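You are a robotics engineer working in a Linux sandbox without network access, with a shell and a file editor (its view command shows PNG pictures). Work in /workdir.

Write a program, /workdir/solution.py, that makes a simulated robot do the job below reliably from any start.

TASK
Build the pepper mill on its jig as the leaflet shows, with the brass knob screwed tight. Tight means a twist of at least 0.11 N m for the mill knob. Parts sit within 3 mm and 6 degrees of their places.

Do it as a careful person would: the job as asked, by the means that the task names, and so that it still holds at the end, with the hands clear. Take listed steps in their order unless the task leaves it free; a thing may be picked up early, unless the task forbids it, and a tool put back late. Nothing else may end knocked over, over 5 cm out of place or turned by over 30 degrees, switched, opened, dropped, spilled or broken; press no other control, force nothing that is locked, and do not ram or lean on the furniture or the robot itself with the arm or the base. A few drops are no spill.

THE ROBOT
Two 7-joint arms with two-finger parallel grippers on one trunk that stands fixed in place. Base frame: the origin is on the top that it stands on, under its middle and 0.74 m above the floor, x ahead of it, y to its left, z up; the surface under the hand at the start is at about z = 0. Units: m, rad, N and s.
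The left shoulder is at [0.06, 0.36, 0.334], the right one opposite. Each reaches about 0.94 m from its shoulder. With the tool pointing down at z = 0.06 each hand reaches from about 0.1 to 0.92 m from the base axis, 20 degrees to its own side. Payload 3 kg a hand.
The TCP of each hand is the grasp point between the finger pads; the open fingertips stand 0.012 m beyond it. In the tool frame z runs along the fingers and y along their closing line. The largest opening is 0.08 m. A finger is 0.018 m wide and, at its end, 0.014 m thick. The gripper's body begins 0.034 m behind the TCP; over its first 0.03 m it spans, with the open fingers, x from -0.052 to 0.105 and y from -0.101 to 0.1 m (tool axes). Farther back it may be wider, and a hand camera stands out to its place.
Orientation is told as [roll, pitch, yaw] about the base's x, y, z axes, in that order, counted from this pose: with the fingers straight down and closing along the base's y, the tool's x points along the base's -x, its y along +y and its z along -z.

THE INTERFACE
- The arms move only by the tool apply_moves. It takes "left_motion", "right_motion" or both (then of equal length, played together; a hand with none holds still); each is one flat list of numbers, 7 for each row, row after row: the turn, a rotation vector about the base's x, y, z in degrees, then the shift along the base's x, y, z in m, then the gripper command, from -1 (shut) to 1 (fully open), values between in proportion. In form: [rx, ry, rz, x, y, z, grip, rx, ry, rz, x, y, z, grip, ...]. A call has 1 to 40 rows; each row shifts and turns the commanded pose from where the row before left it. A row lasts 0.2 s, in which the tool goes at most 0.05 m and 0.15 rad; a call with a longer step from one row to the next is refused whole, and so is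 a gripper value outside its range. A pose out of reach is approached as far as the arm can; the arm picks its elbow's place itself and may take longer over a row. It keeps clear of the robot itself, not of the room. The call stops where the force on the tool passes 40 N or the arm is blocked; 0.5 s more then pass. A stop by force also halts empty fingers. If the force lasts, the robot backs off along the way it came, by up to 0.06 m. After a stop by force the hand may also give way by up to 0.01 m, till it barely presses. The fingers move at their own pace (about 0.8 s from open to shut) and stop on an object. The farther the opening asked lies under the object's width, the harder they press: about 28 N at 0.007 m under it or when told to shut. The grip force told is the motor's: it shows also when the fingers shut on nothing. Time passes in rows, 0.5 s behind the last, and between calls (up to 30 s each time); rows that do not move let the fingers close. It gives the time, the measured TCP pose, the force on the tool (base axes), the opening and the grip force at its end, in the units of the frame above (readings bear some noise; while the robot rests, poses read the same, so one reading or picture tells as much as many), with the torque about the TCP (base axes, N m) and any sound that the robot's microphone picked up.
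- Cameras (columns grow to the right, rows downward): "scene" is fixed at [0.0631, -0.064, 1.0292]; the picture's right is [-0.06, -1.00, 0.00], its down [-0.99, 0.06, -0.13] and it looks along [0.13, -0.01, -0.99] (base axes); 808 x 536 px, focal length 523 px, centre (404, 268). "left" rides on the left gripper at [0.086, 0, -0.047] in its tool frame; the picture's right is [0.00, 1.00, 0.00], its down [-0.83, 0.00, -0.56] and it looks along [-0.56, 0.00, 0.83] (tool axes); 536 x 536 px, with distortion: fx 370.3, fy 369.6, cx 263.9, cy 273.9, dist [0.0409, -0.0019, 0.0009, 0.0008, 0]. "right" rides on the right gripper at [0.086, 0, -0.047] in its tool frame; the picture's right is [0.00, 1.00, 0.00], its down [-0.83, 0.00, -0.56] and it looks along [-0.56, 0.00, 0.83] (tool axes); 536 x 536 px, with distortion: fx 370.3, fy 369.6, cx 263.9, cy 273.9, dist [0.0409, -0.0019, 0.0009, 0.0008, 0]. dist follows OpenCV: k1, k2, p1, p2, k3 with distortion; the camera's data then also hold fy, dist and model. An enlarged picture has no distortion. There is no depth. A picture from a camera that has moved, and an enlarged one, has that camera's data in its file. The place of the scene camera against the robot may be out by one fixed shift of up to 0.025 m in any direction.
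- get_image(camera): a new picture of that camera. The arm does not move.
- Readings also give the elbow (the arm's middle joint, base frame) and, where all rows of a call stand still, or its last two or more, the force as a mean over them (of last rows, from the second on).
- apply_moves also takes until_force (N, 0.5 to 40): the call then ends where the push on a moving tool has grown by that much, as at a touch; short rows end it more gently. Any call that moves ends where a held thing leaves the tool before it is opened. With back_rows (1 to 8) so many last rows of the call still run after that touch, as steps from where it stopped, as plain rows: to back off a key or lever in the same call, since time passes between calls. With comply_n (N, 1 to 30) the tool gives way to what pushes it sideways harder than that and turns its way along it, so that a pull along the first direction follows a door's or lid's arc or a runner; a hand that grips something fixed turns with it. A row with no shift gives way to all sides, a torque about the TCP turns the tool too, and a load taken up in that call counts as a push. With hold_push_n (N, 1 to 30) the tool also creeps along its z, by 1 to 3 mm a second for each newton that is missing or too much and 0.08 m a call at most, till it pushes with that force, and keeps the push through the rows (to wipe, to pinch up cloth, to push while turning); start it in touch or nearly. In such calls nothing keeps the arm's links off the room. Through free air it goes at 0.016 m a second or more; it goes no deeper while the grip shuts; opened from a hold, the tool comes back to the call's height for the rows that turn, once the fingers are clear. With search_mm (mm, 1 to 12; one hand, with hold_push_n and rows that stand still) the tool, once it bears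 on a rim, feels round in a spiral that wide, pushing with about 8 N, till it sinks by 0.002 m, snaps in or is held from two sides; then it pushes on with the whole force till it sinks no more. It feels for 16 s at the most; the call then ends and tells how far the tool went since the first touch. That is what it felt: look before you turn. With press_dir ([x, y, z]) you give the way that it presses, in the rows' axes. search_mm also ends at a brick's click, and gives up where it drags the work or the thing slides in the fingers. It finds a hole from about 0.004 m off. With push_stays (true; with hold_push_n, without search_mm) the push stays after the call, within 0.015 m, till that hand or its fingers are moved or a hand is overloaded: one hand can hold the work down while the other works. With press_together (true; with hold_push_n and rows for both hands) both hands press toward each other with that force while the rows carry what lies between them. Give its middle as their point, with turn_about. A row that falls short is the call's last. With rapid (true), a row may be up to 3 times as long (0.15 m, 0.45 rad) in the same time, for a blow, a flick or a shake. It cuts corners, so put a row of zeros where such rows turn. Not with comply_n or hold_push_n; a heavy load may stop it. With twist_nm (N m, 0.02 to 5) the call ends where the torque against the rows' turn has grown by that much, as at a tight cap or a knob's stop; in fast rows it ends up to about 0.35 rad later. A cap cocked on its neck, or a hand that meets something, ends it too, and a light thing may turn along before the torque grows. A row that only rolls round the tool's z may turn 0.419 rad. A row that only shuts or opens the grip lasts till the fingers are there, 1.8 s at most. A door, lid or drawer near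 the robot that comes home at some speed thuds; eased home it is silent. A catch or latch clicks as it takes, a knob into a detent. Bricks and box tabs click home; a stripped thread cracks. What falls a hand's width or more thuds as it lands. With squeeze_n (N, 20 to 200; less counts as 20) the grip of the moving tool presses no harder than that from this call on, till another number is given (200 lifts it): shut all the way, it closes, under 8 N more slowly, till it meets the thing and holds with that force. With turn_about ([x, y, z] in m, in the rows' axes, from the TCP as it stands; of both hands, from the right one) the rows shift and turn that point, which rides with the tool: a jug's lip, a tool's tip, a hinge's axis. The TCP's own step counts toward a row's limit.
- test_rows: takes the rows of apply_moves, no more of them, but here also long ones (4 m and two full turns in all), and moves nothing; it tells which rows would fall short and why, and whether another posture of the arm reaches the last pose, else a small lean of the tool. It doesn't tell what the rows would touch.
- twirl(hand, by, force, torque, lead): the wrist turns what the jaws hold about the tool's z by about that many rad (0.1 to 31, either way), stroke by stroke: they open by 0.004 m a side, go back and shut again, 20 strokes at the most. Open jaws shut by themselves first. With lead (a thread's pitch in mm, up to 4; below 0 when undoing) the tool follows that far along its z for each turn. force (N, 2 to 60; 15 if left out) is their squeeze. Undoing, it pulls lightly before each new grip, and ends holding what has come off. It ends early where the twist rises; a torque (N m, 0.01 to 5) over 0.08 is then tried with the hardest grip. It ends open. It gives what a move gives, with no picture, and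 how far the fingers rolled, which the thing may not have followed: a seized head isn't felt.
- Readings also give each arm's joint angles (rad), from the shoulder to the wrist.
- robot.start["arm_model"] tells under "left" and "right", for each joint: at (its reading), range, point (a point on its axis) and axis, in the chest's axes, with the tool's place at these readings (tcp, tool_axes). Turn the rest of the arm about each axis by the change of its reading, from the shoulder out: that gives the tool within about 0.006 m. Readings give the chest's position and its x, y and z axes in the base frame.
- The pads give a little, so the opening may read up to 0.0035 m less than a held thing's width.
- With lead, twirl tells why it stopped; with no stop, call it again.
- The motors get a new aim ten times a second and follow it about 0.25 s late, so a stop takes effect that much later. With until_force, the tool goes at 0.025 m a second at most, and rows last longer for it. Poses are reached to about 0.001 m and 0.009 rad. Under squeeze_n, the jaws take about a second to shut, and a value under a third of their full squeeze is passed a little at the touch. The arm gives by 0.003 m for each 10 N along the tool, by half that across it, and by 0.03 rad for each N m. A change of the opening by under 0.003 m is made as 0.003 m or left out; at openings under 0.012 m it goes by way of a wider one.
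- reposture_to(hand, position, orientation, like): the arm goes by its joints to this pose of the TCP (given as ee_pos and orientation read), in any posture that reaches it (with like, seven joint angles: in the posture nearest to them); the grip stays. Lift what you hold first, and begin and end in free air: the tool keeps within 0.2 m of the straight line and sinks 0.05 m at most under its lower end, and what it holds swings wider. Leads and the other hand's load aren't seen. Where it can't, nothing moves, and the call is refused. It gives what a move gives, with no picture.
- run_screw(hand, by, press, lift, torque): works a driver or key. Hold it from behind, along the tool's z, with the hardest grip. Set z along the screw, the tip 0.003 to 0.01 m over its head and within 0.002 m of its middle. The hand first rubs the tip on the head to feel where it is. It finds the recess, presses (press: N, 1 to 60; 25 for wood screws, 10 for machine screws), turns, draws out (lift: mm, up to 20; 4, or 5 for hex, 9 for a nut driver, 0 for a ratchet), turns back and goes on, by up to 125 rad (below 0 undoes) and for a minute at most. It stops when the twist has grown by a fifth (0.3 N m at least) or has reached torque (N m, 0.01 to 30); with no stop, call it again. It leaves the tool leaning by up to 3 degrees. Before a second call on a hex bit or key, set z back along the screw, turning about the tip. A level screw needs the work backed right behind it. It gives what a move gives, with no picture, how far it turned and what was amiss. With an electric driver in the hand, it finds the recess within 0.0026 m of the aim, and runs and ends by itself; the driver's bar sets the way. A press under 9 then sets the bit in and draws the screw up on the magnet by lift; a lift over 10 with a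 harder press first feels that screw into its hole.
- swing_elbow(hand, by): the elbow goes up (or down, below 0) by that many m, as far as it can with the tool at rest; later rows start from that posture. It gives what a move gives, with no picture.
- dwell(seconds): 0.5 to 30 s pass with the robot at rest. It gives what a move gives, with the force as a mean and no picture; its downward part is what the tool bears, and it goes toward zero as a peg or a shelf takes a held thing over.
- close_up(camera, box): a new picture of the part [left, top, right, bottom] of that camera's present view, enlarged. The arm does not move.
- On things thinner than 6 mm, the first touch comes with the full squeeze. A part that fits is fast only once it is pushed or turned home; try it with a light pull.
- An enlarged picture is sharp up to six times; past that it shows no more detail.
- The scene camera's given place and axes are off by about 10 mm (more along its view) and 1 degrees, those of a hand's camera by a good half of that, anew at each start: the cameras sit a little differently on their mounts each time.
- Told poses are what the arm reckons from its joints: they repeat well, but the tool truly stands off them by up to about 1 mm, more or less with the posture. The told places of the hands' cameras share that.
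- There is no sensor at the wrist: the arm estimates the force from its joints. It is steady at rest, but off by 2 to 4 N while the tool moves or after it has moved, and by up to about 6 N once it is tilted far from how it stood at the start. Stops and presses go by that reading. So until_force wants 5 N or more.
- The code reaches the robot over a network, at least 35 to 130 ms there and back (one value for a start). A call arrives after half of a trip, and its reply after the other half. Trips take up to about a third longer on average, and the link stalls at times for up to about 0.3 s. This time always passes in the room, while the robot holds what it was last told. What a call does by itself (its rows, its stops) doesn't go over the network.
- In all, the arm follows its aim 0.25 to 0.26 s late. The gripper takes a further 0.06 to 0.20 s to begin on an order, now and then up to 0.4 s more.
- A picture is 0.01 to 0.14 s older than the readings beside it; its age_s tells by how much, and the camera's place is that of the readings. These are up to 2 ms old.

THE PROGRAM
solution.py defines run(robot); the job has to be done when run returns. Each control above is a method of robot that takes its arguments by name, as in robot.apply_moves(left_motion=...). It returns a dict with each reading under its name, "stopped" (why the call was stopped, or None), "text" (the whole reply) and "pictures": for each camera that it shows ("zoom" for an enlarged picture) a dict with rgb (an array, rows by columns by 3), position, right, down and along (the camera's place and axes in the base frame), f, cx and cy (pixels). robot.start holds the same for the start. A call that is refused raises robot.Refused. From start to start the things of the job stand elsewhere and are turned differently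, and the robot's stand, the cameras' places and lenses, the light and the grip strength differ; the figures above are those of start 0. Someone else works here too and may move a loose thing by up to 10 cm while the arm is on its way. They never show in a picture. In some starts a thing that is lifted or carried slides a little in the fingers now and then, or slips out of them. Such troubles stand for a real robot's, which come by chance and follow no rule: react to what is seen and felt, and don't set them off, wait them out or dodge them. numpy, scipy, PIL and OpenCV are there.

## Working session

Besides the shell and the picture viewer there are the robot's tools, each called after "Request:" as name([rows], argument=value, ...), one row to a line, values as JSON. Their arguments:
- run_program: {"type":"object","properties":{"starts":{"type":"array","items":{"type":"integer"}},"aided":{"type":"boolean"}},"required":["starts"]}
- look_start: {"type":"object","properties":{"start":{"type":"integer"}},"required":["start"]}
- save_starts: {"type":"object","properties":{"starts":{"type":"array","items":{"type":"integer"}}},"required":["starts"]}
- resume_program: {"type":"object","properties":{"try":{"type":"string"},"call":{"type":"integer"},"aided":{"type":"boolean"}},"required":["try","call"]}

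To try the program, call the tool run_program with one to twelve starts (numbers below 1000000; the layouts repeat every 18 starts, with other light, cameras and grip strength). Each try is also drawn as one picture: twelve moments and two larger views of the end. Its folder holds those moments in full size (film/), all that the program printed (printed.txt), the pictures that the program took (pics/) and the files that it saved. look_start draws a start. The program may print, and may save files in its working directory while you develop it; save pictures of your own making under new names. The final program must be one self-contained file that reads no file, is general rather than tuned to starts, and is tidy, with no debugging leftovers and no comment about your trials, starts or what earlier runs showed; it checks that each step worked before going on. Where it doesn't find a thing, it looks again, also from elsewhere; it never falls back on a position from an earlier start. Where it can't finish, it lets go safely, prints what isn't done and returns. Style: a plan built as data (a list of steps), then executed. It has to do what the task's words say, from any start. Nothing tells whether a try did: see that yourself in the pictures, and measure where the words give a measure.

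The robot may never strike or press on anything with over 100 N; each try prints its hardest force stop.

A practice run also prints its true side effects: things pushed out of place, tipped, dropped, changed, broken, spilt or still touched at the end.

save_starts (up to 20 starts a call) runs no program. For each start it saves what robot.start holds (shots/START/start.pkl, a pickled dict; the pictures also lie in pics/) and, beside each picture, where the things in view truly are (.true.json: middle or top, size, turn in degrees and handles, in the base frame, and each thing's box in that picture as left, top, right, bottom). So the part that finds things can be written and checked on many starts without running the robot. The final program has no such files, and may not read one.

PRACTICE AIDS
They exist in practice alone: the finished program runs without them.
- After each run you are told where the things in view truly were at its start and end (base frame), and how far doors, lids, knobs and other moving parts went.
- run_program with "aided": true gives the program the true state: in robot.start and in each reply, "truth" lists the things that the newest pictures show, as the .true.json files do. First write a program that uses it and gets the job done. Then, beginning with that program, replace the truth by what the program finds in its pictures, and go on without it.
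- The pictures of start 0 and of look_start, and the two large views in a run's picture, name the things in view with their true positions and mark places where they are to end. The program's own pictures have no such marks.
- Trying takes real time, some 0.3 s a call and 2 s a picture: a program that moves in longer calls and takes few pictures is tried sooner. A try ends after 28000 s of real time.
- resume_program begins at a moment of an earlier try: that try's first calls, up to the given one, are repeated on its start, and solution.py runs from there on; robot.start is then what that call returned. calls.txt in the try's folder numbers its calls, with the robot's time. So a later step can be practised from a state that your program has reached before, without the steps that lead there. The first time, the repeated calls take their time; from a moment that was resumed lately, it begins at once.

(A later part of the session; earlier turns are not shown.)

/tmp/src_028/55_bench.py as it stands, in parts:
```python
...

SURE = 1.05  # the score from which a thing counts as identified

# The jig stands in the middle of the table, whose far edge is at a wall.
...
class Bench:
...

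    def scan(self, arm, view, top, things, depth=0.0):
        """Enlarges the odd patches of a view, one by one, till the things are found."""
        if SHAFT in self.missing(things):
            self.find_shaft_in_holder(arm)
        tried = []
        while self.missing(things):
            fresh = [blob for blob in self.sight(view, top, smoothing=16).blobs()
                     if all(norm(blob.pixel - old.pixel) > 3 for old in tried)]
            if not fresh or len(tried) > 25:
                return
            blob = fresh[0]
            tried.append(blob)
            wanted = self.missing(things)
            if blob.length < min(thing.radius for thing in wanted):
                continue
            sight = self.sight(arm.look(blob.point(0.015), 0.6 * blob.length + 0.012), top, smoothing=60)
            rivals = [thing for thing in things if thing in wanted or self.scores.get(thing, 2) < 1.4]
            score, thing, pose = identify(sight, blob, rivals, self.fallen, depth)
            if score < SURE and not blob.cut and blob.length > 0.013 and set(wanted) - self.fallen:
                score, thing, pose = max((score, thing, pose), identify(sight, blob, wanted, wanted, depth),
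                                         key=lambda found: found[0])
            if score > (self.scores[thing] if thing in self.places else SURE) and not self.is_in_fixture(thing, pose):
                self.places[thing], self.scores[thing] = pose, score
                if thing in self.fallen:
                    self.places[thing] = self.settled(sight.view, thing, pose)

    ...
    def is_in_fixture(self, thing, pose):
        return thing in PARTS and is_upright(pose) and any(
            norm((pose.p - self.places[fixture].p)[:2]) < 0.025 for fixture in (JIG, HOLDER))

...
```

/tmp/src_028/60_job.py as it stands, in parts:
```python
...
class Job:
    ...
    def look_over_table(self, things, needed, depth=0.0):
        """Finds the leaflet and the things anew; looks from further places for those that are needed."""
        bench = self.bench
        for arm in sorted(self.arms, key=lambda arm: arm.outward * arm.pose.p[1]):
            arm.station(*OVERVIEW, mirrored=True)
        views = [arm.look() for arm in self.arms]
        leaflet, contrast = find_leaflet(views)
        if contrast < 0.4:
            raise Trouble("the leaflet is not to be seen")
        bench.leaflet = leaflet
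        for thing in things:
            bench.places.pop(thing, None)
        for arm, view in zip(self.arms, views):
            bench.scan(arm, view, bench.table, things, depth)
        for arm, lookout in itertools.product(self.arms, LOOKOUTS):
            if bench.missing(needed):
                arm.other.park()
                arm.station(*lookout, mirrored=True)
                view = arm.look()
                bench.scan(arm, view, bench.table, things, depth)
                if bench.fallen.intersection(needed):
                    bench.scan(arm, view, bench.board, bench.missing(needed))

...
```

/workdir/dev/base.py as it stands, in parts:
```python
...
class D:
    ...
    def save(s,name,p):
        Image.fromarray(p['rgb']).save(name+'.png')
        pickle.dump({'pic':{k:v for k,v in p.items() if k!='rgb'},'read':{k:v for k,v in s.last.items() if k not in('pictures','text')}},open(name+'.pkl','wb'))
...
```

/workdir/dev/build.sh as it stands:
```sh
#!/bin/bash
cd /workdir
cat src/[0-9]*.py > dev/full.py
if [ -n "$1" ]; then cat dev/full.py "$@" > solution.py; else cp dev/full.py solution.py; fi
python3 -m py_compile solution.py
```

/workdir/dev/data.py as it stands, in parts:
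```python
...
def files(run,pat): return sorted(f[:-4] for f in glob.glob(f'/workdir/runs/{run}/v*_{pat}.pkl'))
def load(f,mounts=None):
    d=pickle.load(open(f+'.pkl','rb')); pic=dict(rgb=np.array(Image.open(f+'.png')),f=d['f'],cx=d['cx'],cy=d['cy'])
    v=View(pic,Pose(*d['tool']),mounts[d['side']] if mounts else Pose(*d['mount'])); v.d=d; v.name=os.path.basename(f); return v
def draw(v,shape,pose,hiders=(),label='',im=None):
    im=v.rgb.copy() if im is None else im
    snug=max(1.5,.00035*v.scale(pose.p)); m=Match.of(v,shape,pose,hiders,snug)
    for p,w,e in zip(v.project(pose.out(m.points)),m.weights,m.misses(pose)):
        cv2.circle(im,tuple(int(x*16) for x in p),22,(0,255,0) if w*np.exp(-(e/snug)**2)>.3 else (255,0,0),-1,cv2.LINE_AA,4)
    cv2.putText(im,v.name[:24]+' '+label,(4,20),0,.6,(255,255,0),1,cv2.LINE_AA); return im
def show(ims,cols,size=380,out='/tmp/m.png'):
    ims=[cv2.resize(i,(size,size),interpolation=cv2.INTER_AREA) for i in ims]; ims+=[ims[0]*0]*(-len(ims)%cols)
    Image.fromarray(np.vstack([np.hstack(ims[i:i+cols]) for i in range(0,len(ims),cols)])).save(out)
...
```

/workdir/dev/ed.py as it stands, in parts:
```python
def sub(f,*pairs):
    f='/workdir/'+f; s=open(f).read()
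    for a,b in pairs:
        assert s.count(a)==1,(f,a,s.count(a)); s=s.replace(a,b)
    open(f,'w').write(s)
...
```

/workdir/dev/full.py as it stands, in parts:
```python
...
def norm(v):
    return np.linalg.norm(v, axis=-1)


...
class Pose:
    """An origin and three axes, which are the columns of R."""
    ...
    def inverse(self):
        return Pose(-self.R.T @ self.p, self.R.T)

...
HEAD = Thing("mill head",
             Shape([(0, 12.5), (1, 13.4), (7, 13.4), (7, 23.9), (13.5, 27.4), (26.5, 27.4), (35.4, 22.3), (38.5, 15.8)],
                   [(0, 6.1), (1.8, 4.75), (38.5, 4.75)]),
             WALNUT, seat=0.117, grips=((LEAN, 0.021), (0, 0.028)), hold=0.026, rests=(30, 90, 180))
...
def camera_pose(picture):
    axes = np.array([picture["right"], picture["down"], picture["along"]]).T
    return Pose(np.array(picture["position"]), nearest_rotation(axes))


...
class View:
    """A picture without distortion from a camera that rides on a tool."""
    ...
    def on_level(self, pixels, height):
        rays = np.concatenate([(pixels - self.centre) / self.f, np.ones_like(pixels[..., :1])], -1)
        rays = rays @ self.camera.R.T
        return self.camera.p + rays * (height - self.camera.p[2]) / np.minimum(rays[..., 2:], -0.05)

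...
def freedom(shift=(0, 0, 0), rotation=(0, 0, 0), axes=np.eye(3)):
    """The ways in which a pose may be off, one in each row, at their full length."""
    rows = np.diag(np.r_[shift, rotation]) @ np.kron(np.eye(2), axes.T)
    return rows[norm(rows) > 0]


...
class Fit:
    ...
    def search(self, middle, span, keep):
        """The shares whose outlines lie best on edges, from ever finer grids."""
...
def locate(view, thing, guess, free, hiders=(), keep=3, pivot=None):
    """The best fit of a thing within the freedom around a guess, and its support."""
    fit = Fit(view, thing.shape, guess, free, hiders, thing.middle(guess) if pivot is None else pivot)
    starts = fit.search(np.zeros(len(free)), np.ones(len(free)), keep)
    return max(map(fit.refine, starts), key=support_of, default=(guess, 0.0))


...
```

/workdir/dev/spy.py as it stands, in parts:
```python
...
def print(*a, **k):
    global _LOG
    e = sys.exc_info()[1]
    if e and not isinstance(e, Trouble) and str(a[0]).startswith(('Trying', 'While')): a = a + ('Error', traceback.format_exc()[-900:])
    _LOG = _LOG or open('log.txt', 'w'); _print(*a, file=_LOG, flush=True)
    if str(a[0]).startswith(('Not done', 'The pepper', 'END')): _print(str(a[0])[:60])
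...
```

Request:
resume_program(try="028_start209", call=234, aided=true)

```text
start 209: the program ran to its end; ended at 411 s after 3 calls; force stops 0; side effects: mill guide is still touched; picture: runs/030_start209/film.png
truly, at the start (base frame, m): mill shaft middle [0.42, 0.31, 0.086], turned -90.0 degrees; grinding cone middle [0.339, 0.134, 0.009], turned -171.0 degrees; grinding ring middle [0.437, -0.127, 0.009], turned -130.0 degrees; guide bush middle [0.126, -0.141, 0.005], turned -132.0 degrees; mill foot middle [0.464, -0.334, 0.03], turned 30.0 degrees; mill body middle [0.491, 0.276, 0.03], turned 130.0 degrees; mill head middle [0.285, -0.14, 0.019], turned 143.0 degrees; drive plate middle [0.418, 0.163, 0.004], turned -159.0 degrees; mill knob middle [0.451, -0.02, 0.01], turned -27.0 degrees; mill leaflet middle [0.623, -0.014, 0.133], turned -89.0 degrees
truly, at the end (base frame, m): mill shaft middle [0.34, 0.02, 0.096], turned 180.0 degrees; grinding cone middle [0.34, 0.021, 0.039], turned 180.0 degrees; grinding ring middle [0.341, 0.021, 0.039], turned -129.0 degrees; spring middle [0.34, 0.021, 0.055], turned -135.0 degrees; guide bush middle [0.34, 0.02, 0.159], turned -133.0 degrees; mill foot middle [0.464, -0.334, 0.03], turned 30.0 degrees; mill head middle [0.285, -0.14, 0.019], turned 143.0 degrees; drive plate middle [0.418, 0.163, 0.004], turned -159.0 degrees; mill leaflet middle [0.623, -0.014, 0.133], turned -89.0 degrees
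{'left_ee_pos': [0.3402, 0.0198, 0.1702], 'left_finger_gap': 0.0246, 'right_ee_pos': [0.3297, -0.5497, 0.5495], 'right_finger_gap': 0.08}
{'guide bush': ([0.34, 0.02, 0.159], 1), 'drive plate': ([0.418, 0.163, 0.004], 0)}
```

Request:
resume_program(try="028_start202", call=366, aided=true)

```text
start 202: the program ran to its end; ended at 691 s after 3 calls; force stops 0; side effects: mill drive is still touched; picture: runs/031_start202/film.png
truly, at the start (base frame, m): mill shaft middle [0.42, 0.26, 0.086], turned -90.0 degrees; grinding cone middle [0.433, 0.351, 0.009], turned -144.0 degrees; grinding ring middle [0.266, 0.043, 0.009], turned 34.0 degrees; spring middle [0.407, -0.117, 0.007], turned -15.0 degrees; guide bush middle [0.34, -0.2, 0.005], turned -23.0 degrees; mill foot middle [0.18, -0.007, 0.03], turned 90.0 degrees; mill body middle [0.441, 0.154, 0.03], turned -53.0 degrees; mill head middle [0.501, -0.313, 0.019], turned 127.0 degrees; drive plate middle [0.484, 0.289, 0.004], turned 0.0 degrees; mill knob middle [0.287, -0.378, 0.01], turned 67.0 degrees; mill leaflet middle [0.615, -0.041, 0.133], turned -87.0 degrees
truly, at the end (base frame, m): mill shaft middle [0.34, -0.03, 0.096], turned -90.0 degrees; mill foot middle [0.341, -0.03, 0.042], turned 91.0 degrees; mill body middle [0.341, -0.03, 0.094], turned -52.0 degrees; mill head middle [0.341, -0.03, 0.136], turned 127.0 degrees; drive plate middle [0.341, -0.03, 0.16], turned 1.0 degrees; mill knob middle [0.287, -0.378, 0.01], turned 67.0 degrees; mill leaflet middle [0.615, -0.041, 0.133], turned -87.0 degrees
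{'left_ee_pos': [0.3416, -0.0302, 0.1739], 'left_finger_gap': 0.0285, 'right_ee_pos': [0.3298, -0.5504, 0.5498], 'right_finger_gap': 0.08}
{'drive plate': ([0.341, -0.03, 0.16], 0)}
```

```bash
cd /workdir; dev/build.sh; cmp solution.py /tmp/solution_028.py && echo "clean build restored"
```

```text
clean build restored
```

```bash
cd /workdir; python3 - <<'E'
import glob,os
for run,pic in(('028_start202',363),('028_start209',232)):
    calls=[l.split() for l in open(f'runs/{run}/calls.txt')]
    cu=[int(c[0]) for c in calls if c[3]=='close_up']
    P=sorted(int(os.path.basename(f)[:3]) for f in glob.glob(f'runs/{run}/pics/*_zoom.json'))
    print(run,len(cu),len(P)); n=cu[P.index(pic)]
    print([' '.join(c) for c in calls[n-1:n+9]])
E
cat > solution.py <<'E'
def run(robot):
    s = robot.start
    print({k: s[k] for k in s if k.endswith(("ee_pos", "finger_gap"))})
    seen = {}
    for cam in ("scene", "left", "right"):
        T = robot.get_image(camera=cam)["truth"]
        for t in (T if isinstance(T, list) else T["things"]):
            seen[t["name"]] = t["centre"], t["tilt"]
    print({k: v for k, v in seen.items() if "bush" in k or "plate" in k})
E
```

```text
028_start202 131 131
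['318 588.2 s close_up', '319 591.4 s close_up', '320 593.4 s apply_moves', '321 597.7 s apply_moves', '322 599.1 s apply_moves', '323 600.5 s apply_moves', '324 601.9 s apply_moves', '325 603.9 s apply_moves', '326 606.8 s apply_moves', '327 608.2 s apply_moves']
028_start209 141 141
['196 344.1 s close_up', '197 344.6 s close_up', '198 345.8 s apply_moves', '199 350.0 s apply_moves', '200 351.5 s apply_moves', '201 352.9 s apply_moves', '202 354.3 s apply_moves', '203 356.1 s apply_moves', '204 358.8 s apply_moves', '205 360.2 s apply_moves']
```

Request:
resume_program(try="028_start209", call=199, aided=true)

```text
start 209: the program ran to its end; ended at 350 s after 3 calls; force stops 0; side effects: none; picture: runs/032_start209/film.png
truly, at the start (base frame, m): mill shaft middle [0.42, 0.31, 0.086], turned -90.0 degrees; grinding cone middle [0.339, 0.134, 0.009], turned -171.0 degrees; grinding ring middle [0.437, -0.127, 0.009], turned -130.0 degrees; guide bush middle [0.126, -0.141, 0.005], turned -132.0 degrees; mill foot middle [0.464, -0.334, 0.03], turned 30.0 degrees; mill body middle [0.491, 0.276, 0.03], turned 130.0 degrees; mill head middle [0.285, -0.14, 0.019], turned 143.0 degrees; drive plate middle [0.418, 0.163, 0.004], turned -159.0 degrees; mill knob middle [0.451, -0.02, 0.01], turned -27.0 degrees; mill leaflet middle [0.623, -0.014, 0.133], turned -89.0 degrees
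truly, at the end (base frame, m): mill shaft middle [0.34, 0.02, 0.096], turned 180.0 degrees; grinding ring middle [0.341, 0.021, 0.039], turned -129.0 degrees; guide bush middle [0.089, -0.105, 0.005], turned -131.0 degrees; mill foot middle [0.464, -0.334, 0.03], turned 30.0 degrees; mill body middle [0.491, 0.276, 0.03], turned 130.0 degrees; mill head middle [0.285, -0.14, 0.019], turned 143.0 degrees; drive plate middle [0.418, 0.163, 0.004], turned -159.0 degrees; mill knob middle [0.451, -0.02, 0.01], turned -27.0 degrees
{'left_ee_pos': [0.1268, -0.1426, 0.0158], 'left_finger_gap': 0.04, 'right_ee_pos': [0.3301, -0.5499, 0.5499], 'right_finger_gap': 0.08}
{'guide bush': ([0.089, -0.105, 0.005], 0), 'drive plate': ([0.418, 0.163, 0.004], 0)}
```

Request:
resume_program(try="028_start202", call=321, aided=true)

```text
start 202: the program ran to its end; ended at 598 s after 3 calls; force stops 0; side effects: none; picture: runs/033_start202/film.png
truly, at the start (base frame, m): mill shaft middle [0.42, 0.26, 0.086], turned -90.0 degrees; grinding cone middle [0.433, 0.351, 0.009], turned -144.0 degrees; grinding ring middle [0.266, 0.043, 0.009], turned 34.0 degrees; spring middle [0.407, -0.117, 0.007], turned -15.0 degrees; guide bush middle [0.34, -0.2, 0.005], turned -23.0 degrees; mill foot middle [0.18, -0.007, 0.03], turned 90.0 degrees; mill body middle [0.441, 0.154, 0.03], turned -53.0 degrees; mill head middle [0.501, -0.313, 0.019], turned 127.0 degrees; drive plate middle [0.484, 0.289, 0.004], turned 0.0 degrees; mill knob middle [0.287, -0.378, 0.01], turned 67.0 degrees; mill leaflet middle [0.615, -0.041, 0.133], turned -87.0 degrees
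truly, at the end (base frame, m): mill shaft middle [0.34, -0.03, 0.096], turned -90.0 degrees; mill foot middle [0.341, -0.03, 0.042], turned 91.0 degrees; mill body middle [0.341, -0.03, 0.094], turned -52.0 degrees; mill head middle [0.341, -0.03, 0.136], turned 127.0 degrees; drive plate middle [0.533, 0.252, 0.004], turned -3.0 degrees; mill knob middle [0.287, -0.378, 0.01], turned 67.0 degrees; mill leaflet middle [0.615, -0.041, 0.133], turned -87.0 degrees
{'left_ee_pos': [0.4847, 0.2892, 0.0173], 'left_finger_gap': 0.0435, 'right_ee_pos': [0.3295, -0.5498, 0.5497], 'right_finger_gap': 0.08}
{'drive plate': ([0.533, 0.252, 0.004], 0)}
```

```bash
cd /workdir; dev/build.sh; cmp solution.py /tmp/solution_028.py && echo "clean build restored"
```

```text
clean build restored
```

```bash
cd /workdir; python3 - <<'E'
import json,glob,os,numpy as np
from PIL import Image, ImageDraw
def zooms(run):
    for f in sorted(glob.glob(f'/workdir/runs/{run}/pics/*_zoom.json')):
        d=json.load(open(f)); p=np.array(d['position']); w,h=Image.open(f[:-4]+'png').size
        a=np.array(d['along'])+np.array(d['right'])*(w/2-d['cx'])/d['f']+np.array(d['down'])*(h/2-d['cy'])/d['f']
        yield f[:-4]+'png',p,d['f'],p+a*(0.02-p[2])/a[2]
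# a low close look that is followed at once by a survey
L=[]
for s in (204,206,209,210):
    Z=list(zooms(f'028_start{s}'))
    for a,b in zip(Z,Z[1:]):
        if a[1][2]<0.24 and a[2]>500 and b[1][2]>0.55 and int(os.path.basename(a[0])[:3])>100: L.append((s,a)); print(s,os.path.basename(a[0]),a[3].round(3))
W=Image.new('RGB',(6*220,3*220))
for i,(s,a) in enumerate(L[:6]):
    im=Image.open(a[0]).convert('RGB').resize((220,220)); ImageDraw.Draw(im).text((4,4),f'{s} {os.path.basename(a[0])}',fill='yellow'); W.paste(im,(i*220,0))
for i,s in enumerate(range(200,212)):
    f=sorted(glob.glob(f'runs/028_start{s}/pics/*_zoom.png'))[-1]
    im=Image.open(f).convert('RGB').resize((220,220)); ImageDraw.Draw(im).text((4,4),f'{s} end',fill='yellow'); W.paste(im,(i%6*220,220+i//6*220))
W.save('/tmp/m.png')
E
ls runs/028_start200/film
```

```text
204 350_zoom.png [ 0.306 -0.161  0.02 ]
206 326_zoom.png [ 0.446 -0.18   0.02 ]
209 322_zoom.png [ 0.178 -0.307  0.02 ]
209 424_zoom.png [ 0.279 -0.115  0.02 ]
209 448_zoom.png [ 0.286 -0.143  0.02 ]
210 415_zoom.png [ 0.426 -0.012  0.02 ]
00_0s.png
01_36s.png
02_64s.png
03_103s.png
04_151s.png
05_195s.png
06_278s.png
07_345s.png
08_482s.png
09_672s.png
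10_746s.png
11_944s.png
```

View /tmp/m.png

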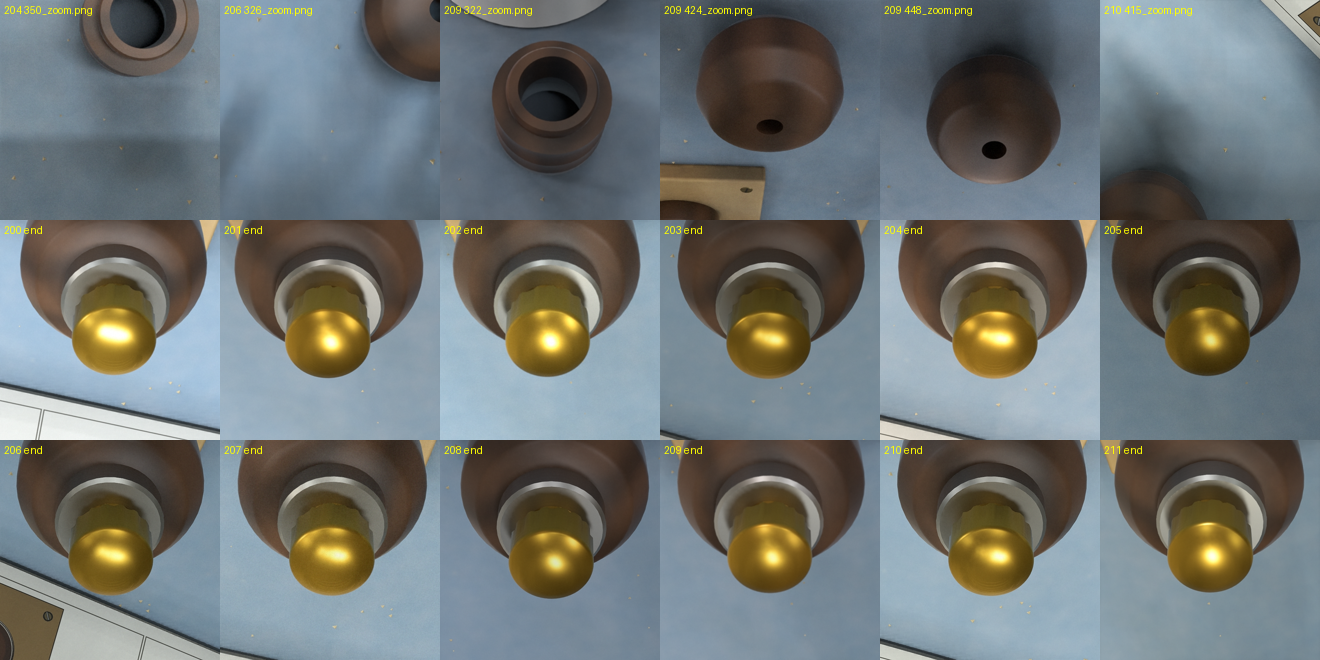

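```bash
cd /workdir/dev; cat > t_z.py <<'E'
from data import *
import json
M={}
for f in files('029_start209','*'):
    d=pickle.load(open(f+'.pkl','rb')); M[d['side']]=(Pose(*d['mount']),Pose(*d['told']))
def view(run,n,side):
    d=json.load(open(f'/workdir/runs/{run}/pics/{n:03d}_zoom.json')); d['rgb']=np.array(Image.open(f'/workdir/runs/{run}/pics/{n:03d}_zoom.png').convert('RGB'))
    v=View(d,camera_pose(d)@M[side][1].inverse(),M[side][0]); v.name=f'{n} {side}'; return v
if __name__=='__main__':
    ims=[]; true=Pose(np.array([.285,-.14,0]))
    for f in sorted(glob.glob('/workdir/runs/028_start209/pics/*_zoom.json')):
        n=int(os.path.basename(f)[:3])
        if not 240<n<480: continue
        d=json.load(open(f)); side='left' if d['position'][1]>0.1 else 'right'
        v=view('028_start209',n,side); hit=v.on_level(v.size/2.,.02)
        if d['f']>500 and norm((hit-true.p)[:2])<.05:
            p,s=locate(v,HEAD,true,freedom((.007,.007,0)))
            print(n,np.round(d['position'],3),round(d['f']),hit,p.p,round(s,2)); ims.append(draw(v,HEAD.shape,p,label=f'{s:.2f}'))
    show(ims,4,330)
E
python3 t_z.py
```

```text
250 [0.282 0.25  0.599] 2249 [ 0.284 -0.095  0.02 ] [ 0.285 -0.14   0.   ] 0.76
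310 [0.283 0.25  0.599] 2251 [ 0.285 -0.095  0.02 ] [ 0.285 -0.14   0.   ] 0.75
314 [0.283 0.25  0.599] 2249 [ 0.288 -0.095  0.02 ] [ 0.285 -0.14   0.   ] 0.74
346 [0.282 0.25  0.599] 2224 [ 0.287 -0.095  0.02 ] [ 0.285 -0.14   0.   ] 0.74
424 [ 0.289 -0.23   0.108] 847 [ 0.286 -0.112  0.02 ] [ 0.286 -0.136  0.   ] 0.1
439 [0.282 0.25  0.599] 2249 [ 0.284 -0.096  0.02 ] [ 0.285 -0.14   0.   ] 0.75
448 [ 0.29  -0.051  0.142] 931 [ 0.279 -0.145  0.02 ] [ 0.279 -0.147  0.   ] 0.19
458 [0.282 0.25  0.599] 2249 [ 0.284 -0.098  0.02 ] [ 0.285 -0.14   0.   ] 0.77
467 [ 0.252 -0.141  0.179] 940 [ 0.283 -0.141  0.02 ] [ 0.284 -0.14   0.   ] 0.82
```

View /tmp/m.png

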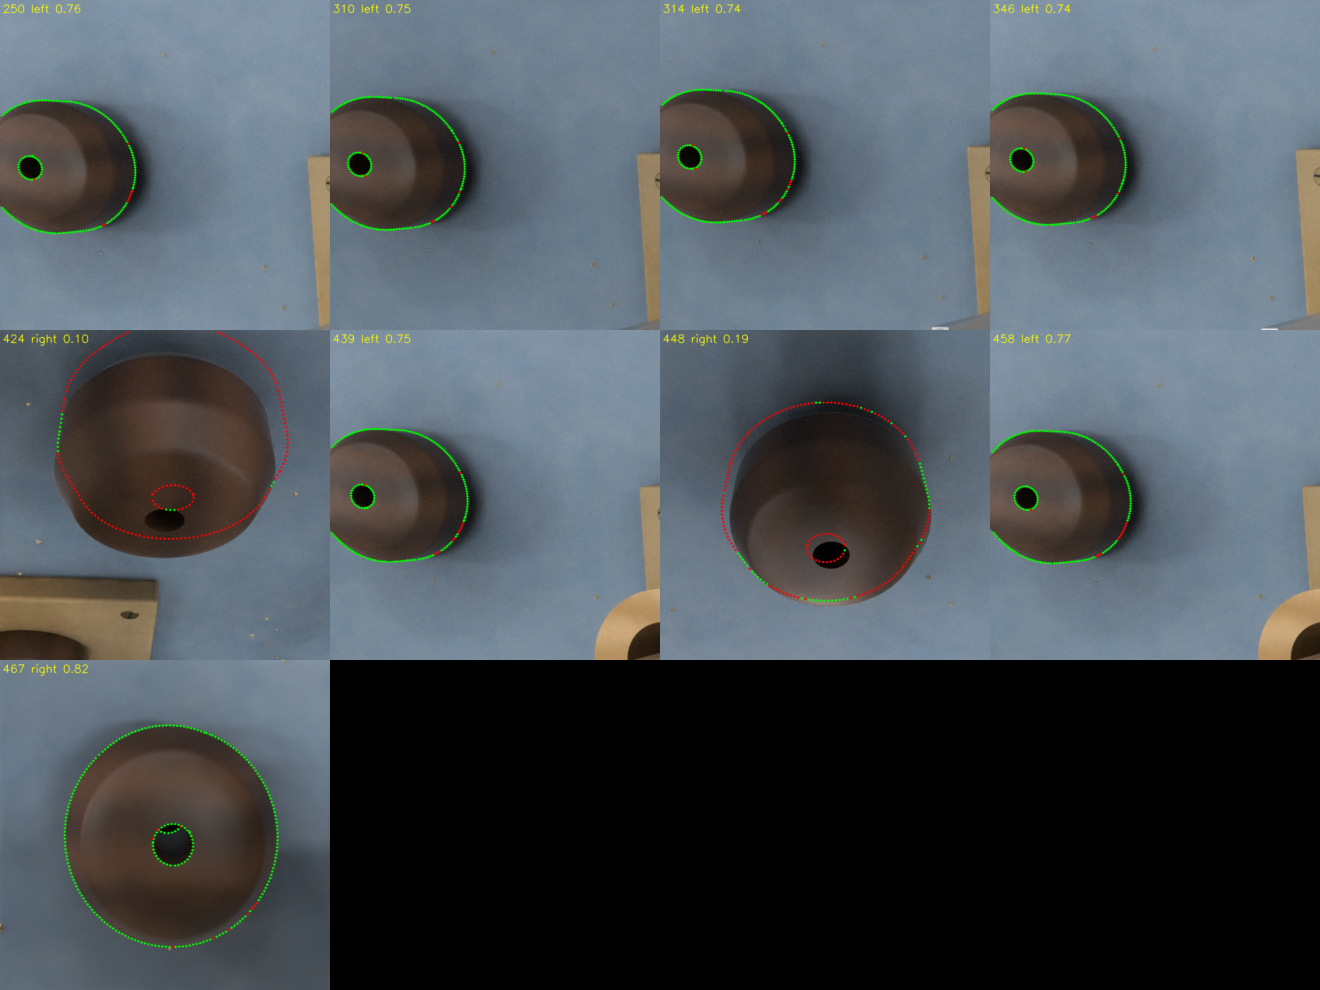

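```bash
cd /workdir/dev; cat > t_z2.py <<'E'
from t_z import *
ims=[]; true=Pose(np.array([.285,-.14,0]))
for n in(424,448):
    for side in('left','right'):
        v=view('028_start209',n,side); hit=v.on_level(v.size/2.,.019)
        p,s=locate(v,HEAD,true,freedom((.02,.02,0)))
        print(n,side,'aimed at',hit,'tool',v.tool.p,'lean',np.degrees(np.arcsin(v.tool.R[2,0])).round(),p.p,round(s,2)); ims.append(draw(v,HEAD.shape,p,label=f'{s:.2f}'))
show(ims,4,330)
E
python3 t_z2.py; grep -n -i "head" ../runs/029_start209/log.txt | cut -c1-150 | head -20; ls ../runs/028_start209/pics | grep zoom.png | tr '\n' ' ' | sed 's/_zoom.png//g'
```

```text
424 left aimed at [ 0.284 -0.125  0.019] tool [ 0.284 -0.133  0.093] lean -20.0 [ 0.285 -0.141  0.   ] 0.75
424 right aimed at [ 0.286 -0.111  0.019] tool [ 0.284 -0.132  0.093] lean -20.0 [ 0.287 -0.127  0.   ] 0.38
448 left aimed at [ 0.283 -0.136  0.019] tool [ 0.283 -0.136  0.095] lean -0.0 [ 0.284 -0.14   0.   ] 0.81
448 right aimed at [ 0.279 -0.145  0.019] tool [ 0.282 -0.137  0.094] lean -0.0 [ 0.28 -0.15  0.  ] 0.45
17:  v0058_scan blob [ 0.285 -0.145] 67 -> mill head 1.04 err [-0.   4.   0.3] tilt 0/0 2s
18:  v0058_scan blob [ 0.285 -0.145] 67 -> mill head 1.05 err [-0.8 11.   3.9] tilt 30/0 19s
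58:  v0148_scan blob [ 0.285 -0.146] 67 -> mill head 1.02 err [-0.9  4.   0.3] tilt 0/0 3s
59:  v0148_scan blob [ 0.285 -0.146] 67 -> mill head 1.07 err [-0.8  7.5  3.9] tilt 30/0 14s
95:  v0238_scan blob [ 0.285 -0.147] 72 -> mill head 1.53 err [-0.6  0.1  0.3] tilt 0/0 0s
137:== fit the mill head t=625 call 330
139:  v0339_find_below mill head sup 0.82 d [-0.1 -0.3  0. ] err [-0.7 -0.2  0.3] tilt 0/0
140:  v0347_find_in_hand mill head sup 0.74 d [0.1 0.2 0.7] err [-0.4  0.3 -0. ] tilt 1/1
141:  v0347_find_in_hand mill head sup 0.74 d [0.1 0.2 0.7] err [-0.4  0.3 -0. ] tilt 1/1
142:  v0347_find_in_hand mill head sup 0.74 d [0.1 0.2 0.7] err [-0.4  0.3 -0.1] tilt 1/1
143:  v0347_find_in_hand mill head sup 0.74 d [0.1 0.2 0.7] err [-0.4  0.3 -0.1] tilt 1/1
146:  v0358_inspect mill head sup 0.86 d [-0.4 -0.5  0. ] err [-1.4  0.6  0.2] tilt 0/0
147:  v0360_inspect mill head sup 0.80 d [-0.3 -0.7  0. ] err [-1.3  0.4  0.2] tilt 0/0
148:  inspect mill head [-0.3 -0.6 -0.2]
015 016 017 018 023 026 028 031 033 036 045 048 050 053 055 058 064 065 066 067 069 070 071 072 073 074 076 077 078 080 081 091 100 101 105 118 120 124 128 129 137 138 150 153 160 164 165 173 174 186 189 195 200 201 208 209 221 223 227 232 233 247 248 249 250 251 252 253 254 262 270 271 282 284 289 293 294 307 308 309 310 311 313 314 315 322 343 344 345 346 347 348 349 357 364 365 377 379 385 389 390 398 399 410 412 420 424 437 438 439 440 441 448 456 457 458 459 460 467 475 476 486 488 494 498 499 507 508 517 519 527 531 532 539 540 552 554 558 560 573 575 
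```

View /tmp/m.png

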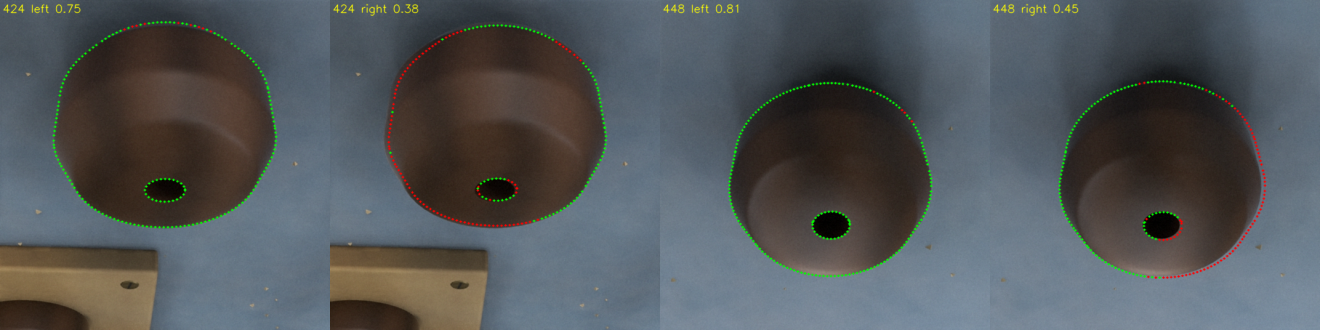

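```bash
cd /workdir; python3 - <<'E'
import re,glob,collections,numpy as np
H=collections.defaultdict(lambda:[0,0]); per=collections.defaultdict(list)
for f in glob.glob('runs/02[579]_start*/log.txt'):
    for l in open(f):
        m=re.search(r'-> (.+?) (\d\.\d\d) err \[(.*?)\] tilt (\d+)/(\d+)',l)
        if not m: continue
        s=float(m[2]); e=np.linalg.norm([float(x) for x in m[3].split()][:2]); bad=e>7 or abs(int(m[4])-int(m[5]))>20
        if s>1.05:
            H[min(int(s*20)/20,1.5)][int(bad)]+=1
            if not bad: per[m[1]].append(s)
            elif s>1.2: print(f[5:17],l.strip()[:120])
for k in sorted(H): print(k,H[k])
for k,v in per.items(): print(k,len(v),np.percentile(v,[2,10,50]).round(2))
E
grep -n "scores" src/*.py
```

```text
027_start138 v0240_scan blob [0.377 0.537] 21 -> spring 1.41 err [ 2.6 -2.5 -0.5] tilt 0/180 2s
027_start143 v0164_scan blob [ 0.521 -0.406] 149 -> mill shaft 1.34 err [-7.3  4.4  9.8] tilt 99/92 dyaw -0 2s
027_start139 v0471_scan blob [0.36  0.584] 33 -> mill knob 1.49 err [ 0.2 -0.1  0.3] tilt 0/180 2s
027_start147 v0107_scan blob [0.356 0.089] 97 -> mill shaft 1.31 err [  2.9   6.5 -11.7] tilt 0/0 dyaw -1 2s
027_start137 v0362_scan blob [ 0.35  -0.112] 61 -> mill head 1.46 err [-1.7 -0.2  0.3] tilt 0/180 4s
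1.05 [2, 1]
1.1 [0, 2]
1.15 [2, 11]
1.2 [4, 0]
1.25 [12, 0]
1.3 [9, 2]
1.35 [27, 0]
1.4 [63, 1]
1.45 [121, 2]
1.5 [649, 0]
mill body 109 [1.59 1.65 1.73]
grinding ring 67 [1.61 1.66 1.77]
drive plate 127 [1.38 1.41 1.54]
grinding cone 54 [1.32 1.38 1.45]
spring 76 [1.31 1.39 1.47]
mill foot 95 [1.36 1.48 1.55]
mill head 114 [1.58 1.61 1.66]
guide bush 85 [1.4  1.51 1.59]
mill knob 151 [1.29 1.39 1.52]
mill shaft 11 [1.1  1.16 1.25]
src/55_bench.py:16:        self.scores = {}     # how well each was seen
src/55_bench.py:91:            rivals = [thing for thing in things if thing in wanted or self.scores.get(thing, 2) < 1.4]
src/55_bench.py:96:            if score > (self.scores[thing] if thing in self.places else SURE) and not self.is_in_fixture(thing, pose):
src/55_bench.py:97:                self.places[thing], self.scores[thing] = pose, score
src/55_bench.py:118:            self.places[SHAFT], self.scores[SHAFT] = guess, 2
```

```bash
cd /workdir; cat > /tmp/e.py <<'E'
import sys; sys.path.insert(0,'/workdir/dev')
from ed import sub
sub('src/55_bench.py',
("SURE = 1.05  # the score from which a thing counts as identified\n",
 "SURE, CLEAR = 1.05, 1.25  # the scores from which a thing counts as identified, and needs no second view\n"),
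("""    def scan(self, arm, view, top, things, depth=0.0):
        \"\"\"Enlarges the odd patches of a view, one by one, till the things are found.\"\"\"
""","""    def forget(self, things):
        for thing in things:
            self.places.pop(thing, None)
            self.scores.pop(thing, None)

    def scan(self, arm, view, top, things, depth=0.0):
        \"\"\"Seeks the things in a view; one that was seen poorly before keeps its place unless this view is better.\"\"\"
        doubtful = {thing: self.places.pop(thing) for thing in things if self.scores.get(thing, CLEAR) < CLEAR}
        try:
            self.seek(arm, view, top, things, depth)
        finally:
            self.places = doubtful | self.places

    def seek(self, arm, view, top, things, depth):
        \"\"\"Enlarges the odd patches of a view, one by one, till the things are found.\"\"\"
"""),
("if score > (self.scores[thing] if thing in self.places else SURE) and not self.is_in_fixture(thing, pose):",
 "if score > self.scores.get(thing, SURE) and not self.is_in_fixture(thing, pose):"))
sub('src/60_job.py',
("""        for thing in things:
            bench.places.pop(thing, None)
""","""        bench.forget(things)
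"""))
E
python3 /tmp/e.py; dev/build.sh; grep -n "\.scan(\|del .*places\|places\.pop" src/*.py; sed -n '/def forget/,/def settled/p' src/55_bench.py; cat dev/t_board.py | head -30
```

```text
src/55_bench.py:77:            self.places.pop(thing, None)
src/55_bench.py:82:        doubtful = {thing: self.places.pop(thing) for thing in things if self.scores.get(thing, CLEAR) < CLEAR}
src/60_job.py:39:            bench.scan(arm, view, bench.table, things, depth)
src/60_job.py:45:                bench.scan(arm, view, bench.table, things, depth)
src/60_job.py:47:                    bench.scan(arm, view, bench.board, bench.missing(needed))
src/60_job.py:250:        del self.bench.places[part]
src/60_job.py:371:        del bench.places[part]
    def forget(self, things):
        for thing in things:
            self.places.pop(thing, None)
            self.scores.pop(thing, None)

    def scan(self, arm, view, top, things, depth=0.0):
        """Seeks the things in a view; one that was seen poorly before keeps its place unless this view is better."""
        doubtful = {thing: self.places.pop(thing) for thing in things if self.scores.get(thing, CLEAR) < CLEAR}
        try:
            self.seek(arm, view, top, things, depth)
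        finally:
            self.places = doubtful | self.places

    def seek(self, arm, view, top, things, depth):
        """Enlarges the odd patches of a view, one by one, till the things are found."""
        if SHAFT in self.missing(things):
            self.find_shaft_in_holder(arm)
        tried = []
        while self.missing(things):
            fresh = [blob for blob in self.sight(view, top, smoothing=16).blobs()
                     if all(norm(blob.pixel - old.pixel) > 3 for old in tried)]
            if not fresh or len(tried) > 25:
                return
            blob = fresh[0]
            tried.append(blob)
            wanted = self.missing(things)
            if blob.length < min(thing.radius for thing in wanted):
                continue
            sight = self.sight(arm.look(blob.point(0.015), 0.6 * blob.length + 0.012), top, smoothing=60)
            rivals = [thing for thing in things if thing in wanted or self.scores.get(thing, 2) < 1.4]
            score, thing, pose = identify(sight, blob, rivals, self.fallen, depth)
            if score < SURE and not blob.cut and blob.length > 0.013 and set(wanted) - self.fallen:
                score, thing, pose = max((score, thing, pose), identify(sight, blob, wanted, wanted, depth),
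                                         key=lambda found: found[0])
            if score > self.scores.get(thing, SURE) and not self.is_in_fixture(thing, pose):
                self.places[thing], self.scores[thing] = pose, score
                if thing in self.fallen:
                    self.places[thing] = self.settled(sight.view, thing, pose)

    def settled(self, view, part, pose):
from t_post import *
from t_why import why
from fits import fits
for run,n,part in (('023_start114',104,SHAFT),('023_start114',215,SHAFT),('023_start119',213,CONE)):
    f=glob.glob(f'/workdir/runs/{run}/v{n:04d}_*.pkl')[0][:-4]; job,d=job_at(f,int(run[9:])); v=load(f); b=job.bench
    _,p,R,s,*_=max(fits(f),key=lambda x:x[3]); pose=b.settled(v,part,Pose(p,R)); print(part.name,part.middle(pose),d['truth'].get(part.name,{}).get('centre'),np.degrees(pose.tilt))
    b.places[part]=pose
    try: w,a,m=job.choose_route(part); print(m,tell(w,a),w.grip.p)
    except Trouble as e: print(e); why(job,part,.006,tight=True)
```

```bash
cd /workdir; python3 - <<'E'
import re,glob,collections,numpy as np
per=collections.defaultdict(list)
for f in glob.glob('runs/02[579]_start*/log.txt'):
    for l in open(f):
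        m=re.search(r"-> (jig|shaft's holder) (\d\.\d\d)",l)
        if m: per[m[1]].append(float(m[2]))
for k,v in per.items(): print(k,sorted(v))
E
awk 'length>120' solution.py; dev/build.sh dev/spy.py; cat dev/log.sh
```

```text
jig [0.44, 1.41, 1.54, 1.66, 1.68, 1.73, 1.74, 1.75, 1.75, 1.76, 1.76, 1.78, 1.8, 1.8, 1.8, 1.8, 1.8, 1.81, 1.81, 1.82, 1.82, 1.82, 1.82, 1.83, 1.83, 1.84, 1.84]
shaft's holder [0.21, 0.21, 1.08, 1.08, 1.22, 1.41, 1.45, 1.46, 1.46, 1.47, 1.47, 1.48, 1.49, 1.5, 1.5, 1.51, 1.51, 1.51, 1.51, 1.52, 1.53, 1.53, 1.53, 1.53, 1.54, 1.54, 1.55, 1.55, 1.55, 1.55, 1.56, 1.56, 1.58, 1.58, 1.61, 1.61, 1.61, 1.62, 1.62, 1.62, 1.64, 1.65, 1.65, 1.66, 1.67, 1.67, 1.67, 1.68, 1.69, 1.7, 1.71, 1.71, 1.72, 1.73, 1.73]
#!/bin/bash
# compact log: dev/log.sh RUN [all]
if [ -n "$2" ]; then cut -c1-170 /workdir/runs/$1/log.txt | awk '!($1==p && /find_in_hand/){print} {p=$1}'; else grep -E "^END|Trying|While|Not done|HEARD|left the|blocked|passed|Trace|Error|built|TEST|TRUTH|route False|INJECT|RESULT" /workdir/runs/$1/log.txt | cut -c1-200; fi
```

Request:
run_program(starts=[209], aided=true)

```text
start 209: the program ran to its end; ended at 982 s after 408 calls; force stops 0; side effects: none; picture: runs/034_start209/film.png
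truly, at the start (base frame, m): mill shaft middle [0.42, 0.31, 0.086], turned -90.0 degrees; grinding cone middle [0.339, 0.134, 0.009], turned -171.0 degrees; grinding ring middle [0.437, -0.127, 0.009], turned -130.0 degrees; guide bush middle [0.126, -0.141, 0.005], turned -132.0 degrees; mill foot middle [0.464, -0.334, 0.03], turned 30.0 degrees; mill body middle [0.491, 0.276, 0.03], turned 130.0 degrees; mill head middle [0.285, -0.14, 0.019], turned 143.0 degrees; drive plate middle [0.418, 0.163, 0.004], turned -159.0 degrees; mill knob middle [0.451, -0.02, 0.01], turned -27.0 degrees; mill leaflet middle [0.623, -0.014, 0.133], turned -89.0 degrees
truly, at the end (base frame, m): mill foot middle [0.34, 0.02, 0.042], turned 28.0 degrees; mill body middle [0.34, 0.02, 0.094], turned 130.0 degrees; mill head middle [0.34, 0.02, 0.136], turned 144.0 degrees; drive plate middle [0.34, 0.02, 0.16], turned 178.0 degrees; mill knob middle [0.34, 0.02, 0.175], turned 6.0 degrees
The pepper mill is built, and its knob is tight.
END t=982 calls 408
```

```bash
cd /workdir; dev/build.sh; cmp solution.py dev/full.py && echo "clean build restored"; d=$(ls -d runs/*_start209 | tail -1); echo $d; grep -E "survey|mill head|Trying|Error" $d/log.txt | grep -v "in_hand\|inspect" | cut -c1-140; grep twirl -A0 $d/log.txt | head -2; grep -E "rose|torque" $d/log.txt | cut -c1-300
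```

```text
clean build restored
runs/034_start209
  survey t=12
  survey t=158
  survey t=164
  v0072_seek blob [ 0.284 -0.145] 69 -> mill head 1.00 err [-1.5  3.2  0.3] tilt 0/0 3s
  v0072_seek blob [ 0.284 -0.145] 69 -> mill head 1.09 err [-1.9 10.2  3.9] tilt 30/0 24s
  v0080_seek blob [ 0.304 -0.177] 30c -> mill head 0.76 err [-1.1 -0.8  0.3] tilt 0/0 1s
  v0082_seek blob [ 0.284 -0.138] 63 -> mill head 1.70 err [-0.7 -0.5  0.3] tilt 0/0 0s
== fit the mill head t=630 call 293
  v0302_find_below mill head sup 0.82 d [0.  0.6 0. ] err [-0.7  0.1  0.3] tilt 0/0
   [398] STOP the twist at the wrist rose to the torque asked for [1.4, -1.4, 1.4] [0.3396, 0.0196, 0.1771]
   [398] ['t: 965.0', 'fingers rolled: 2.059', 'strokes: 3', 'stopped: the twist at the wrist rose to the torque asked for']
```

```bash
cd /workdir; sed -n 1,22p runs/034_start209/log.txt | cut -c1-130; cmp solution.py dev/full.py && echo clean; cp solution.py /tmp/solution_035.py; grep -n -i "truth\|pickle\|open(\|spy" solution.py
```

```text
== raise the hands t=0 call 0
== find the jig t=12 call 7
  survey t=12
  v0014_seek blob [0.345 0.026] 132 -> jig 1.54  2s
  v0015_seek blob [0.442 0.318] 88 -> shaft's holder 0.80  3s
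  v0015_seek blob [0.442 0.318] 88 -> shaft's holder 0.80  3s
  v0016_seek blob [0.508 0.284] 76 -> None 4s
  v0016_seek blob [0.508 0.284] 76 -> None 3s
  v0017_seek blob [ 0.291 -0.132] 66 -> None 4s
  v0017_seek blob [ 0.291 -0.132] 66 -> None 4s
  v0018_seek blob [ 0.441 -0.12 ] 49 -> None 0s
  v0018_seek blob [ 0.441 -0.12 ] 49 -> None 0s
  v0019_seek blob [0.036 0.057] 57c -> None 5s
  v0020_seek blob [ 0.464 -0.325] 74 -> None 3s
  v0020_seek blob [ 0.464 -0.325] 74 -> None 3s
  v0021_seek blob [ 0.28  -0.125] 63 -> None 4s
  v0021_seek blob [ 0.28  -0.125] 63 -> None 3s
  v0022_seek blob [ 0.434 -0.114] 43 -> None 0s
  v0022_seek blob [ 0.434 -0.114] 43 -> None 0s
  v0023_seek blob [0.311 0.039] 128c -> shaft's holder 0.59  3s
  v0024_seek blob [ 0.042 -0.256] 53c -> None 5s
  v0029_seek blob [0.5   0.278] 76 -> shaft's holder 0.65  3s
clean
```

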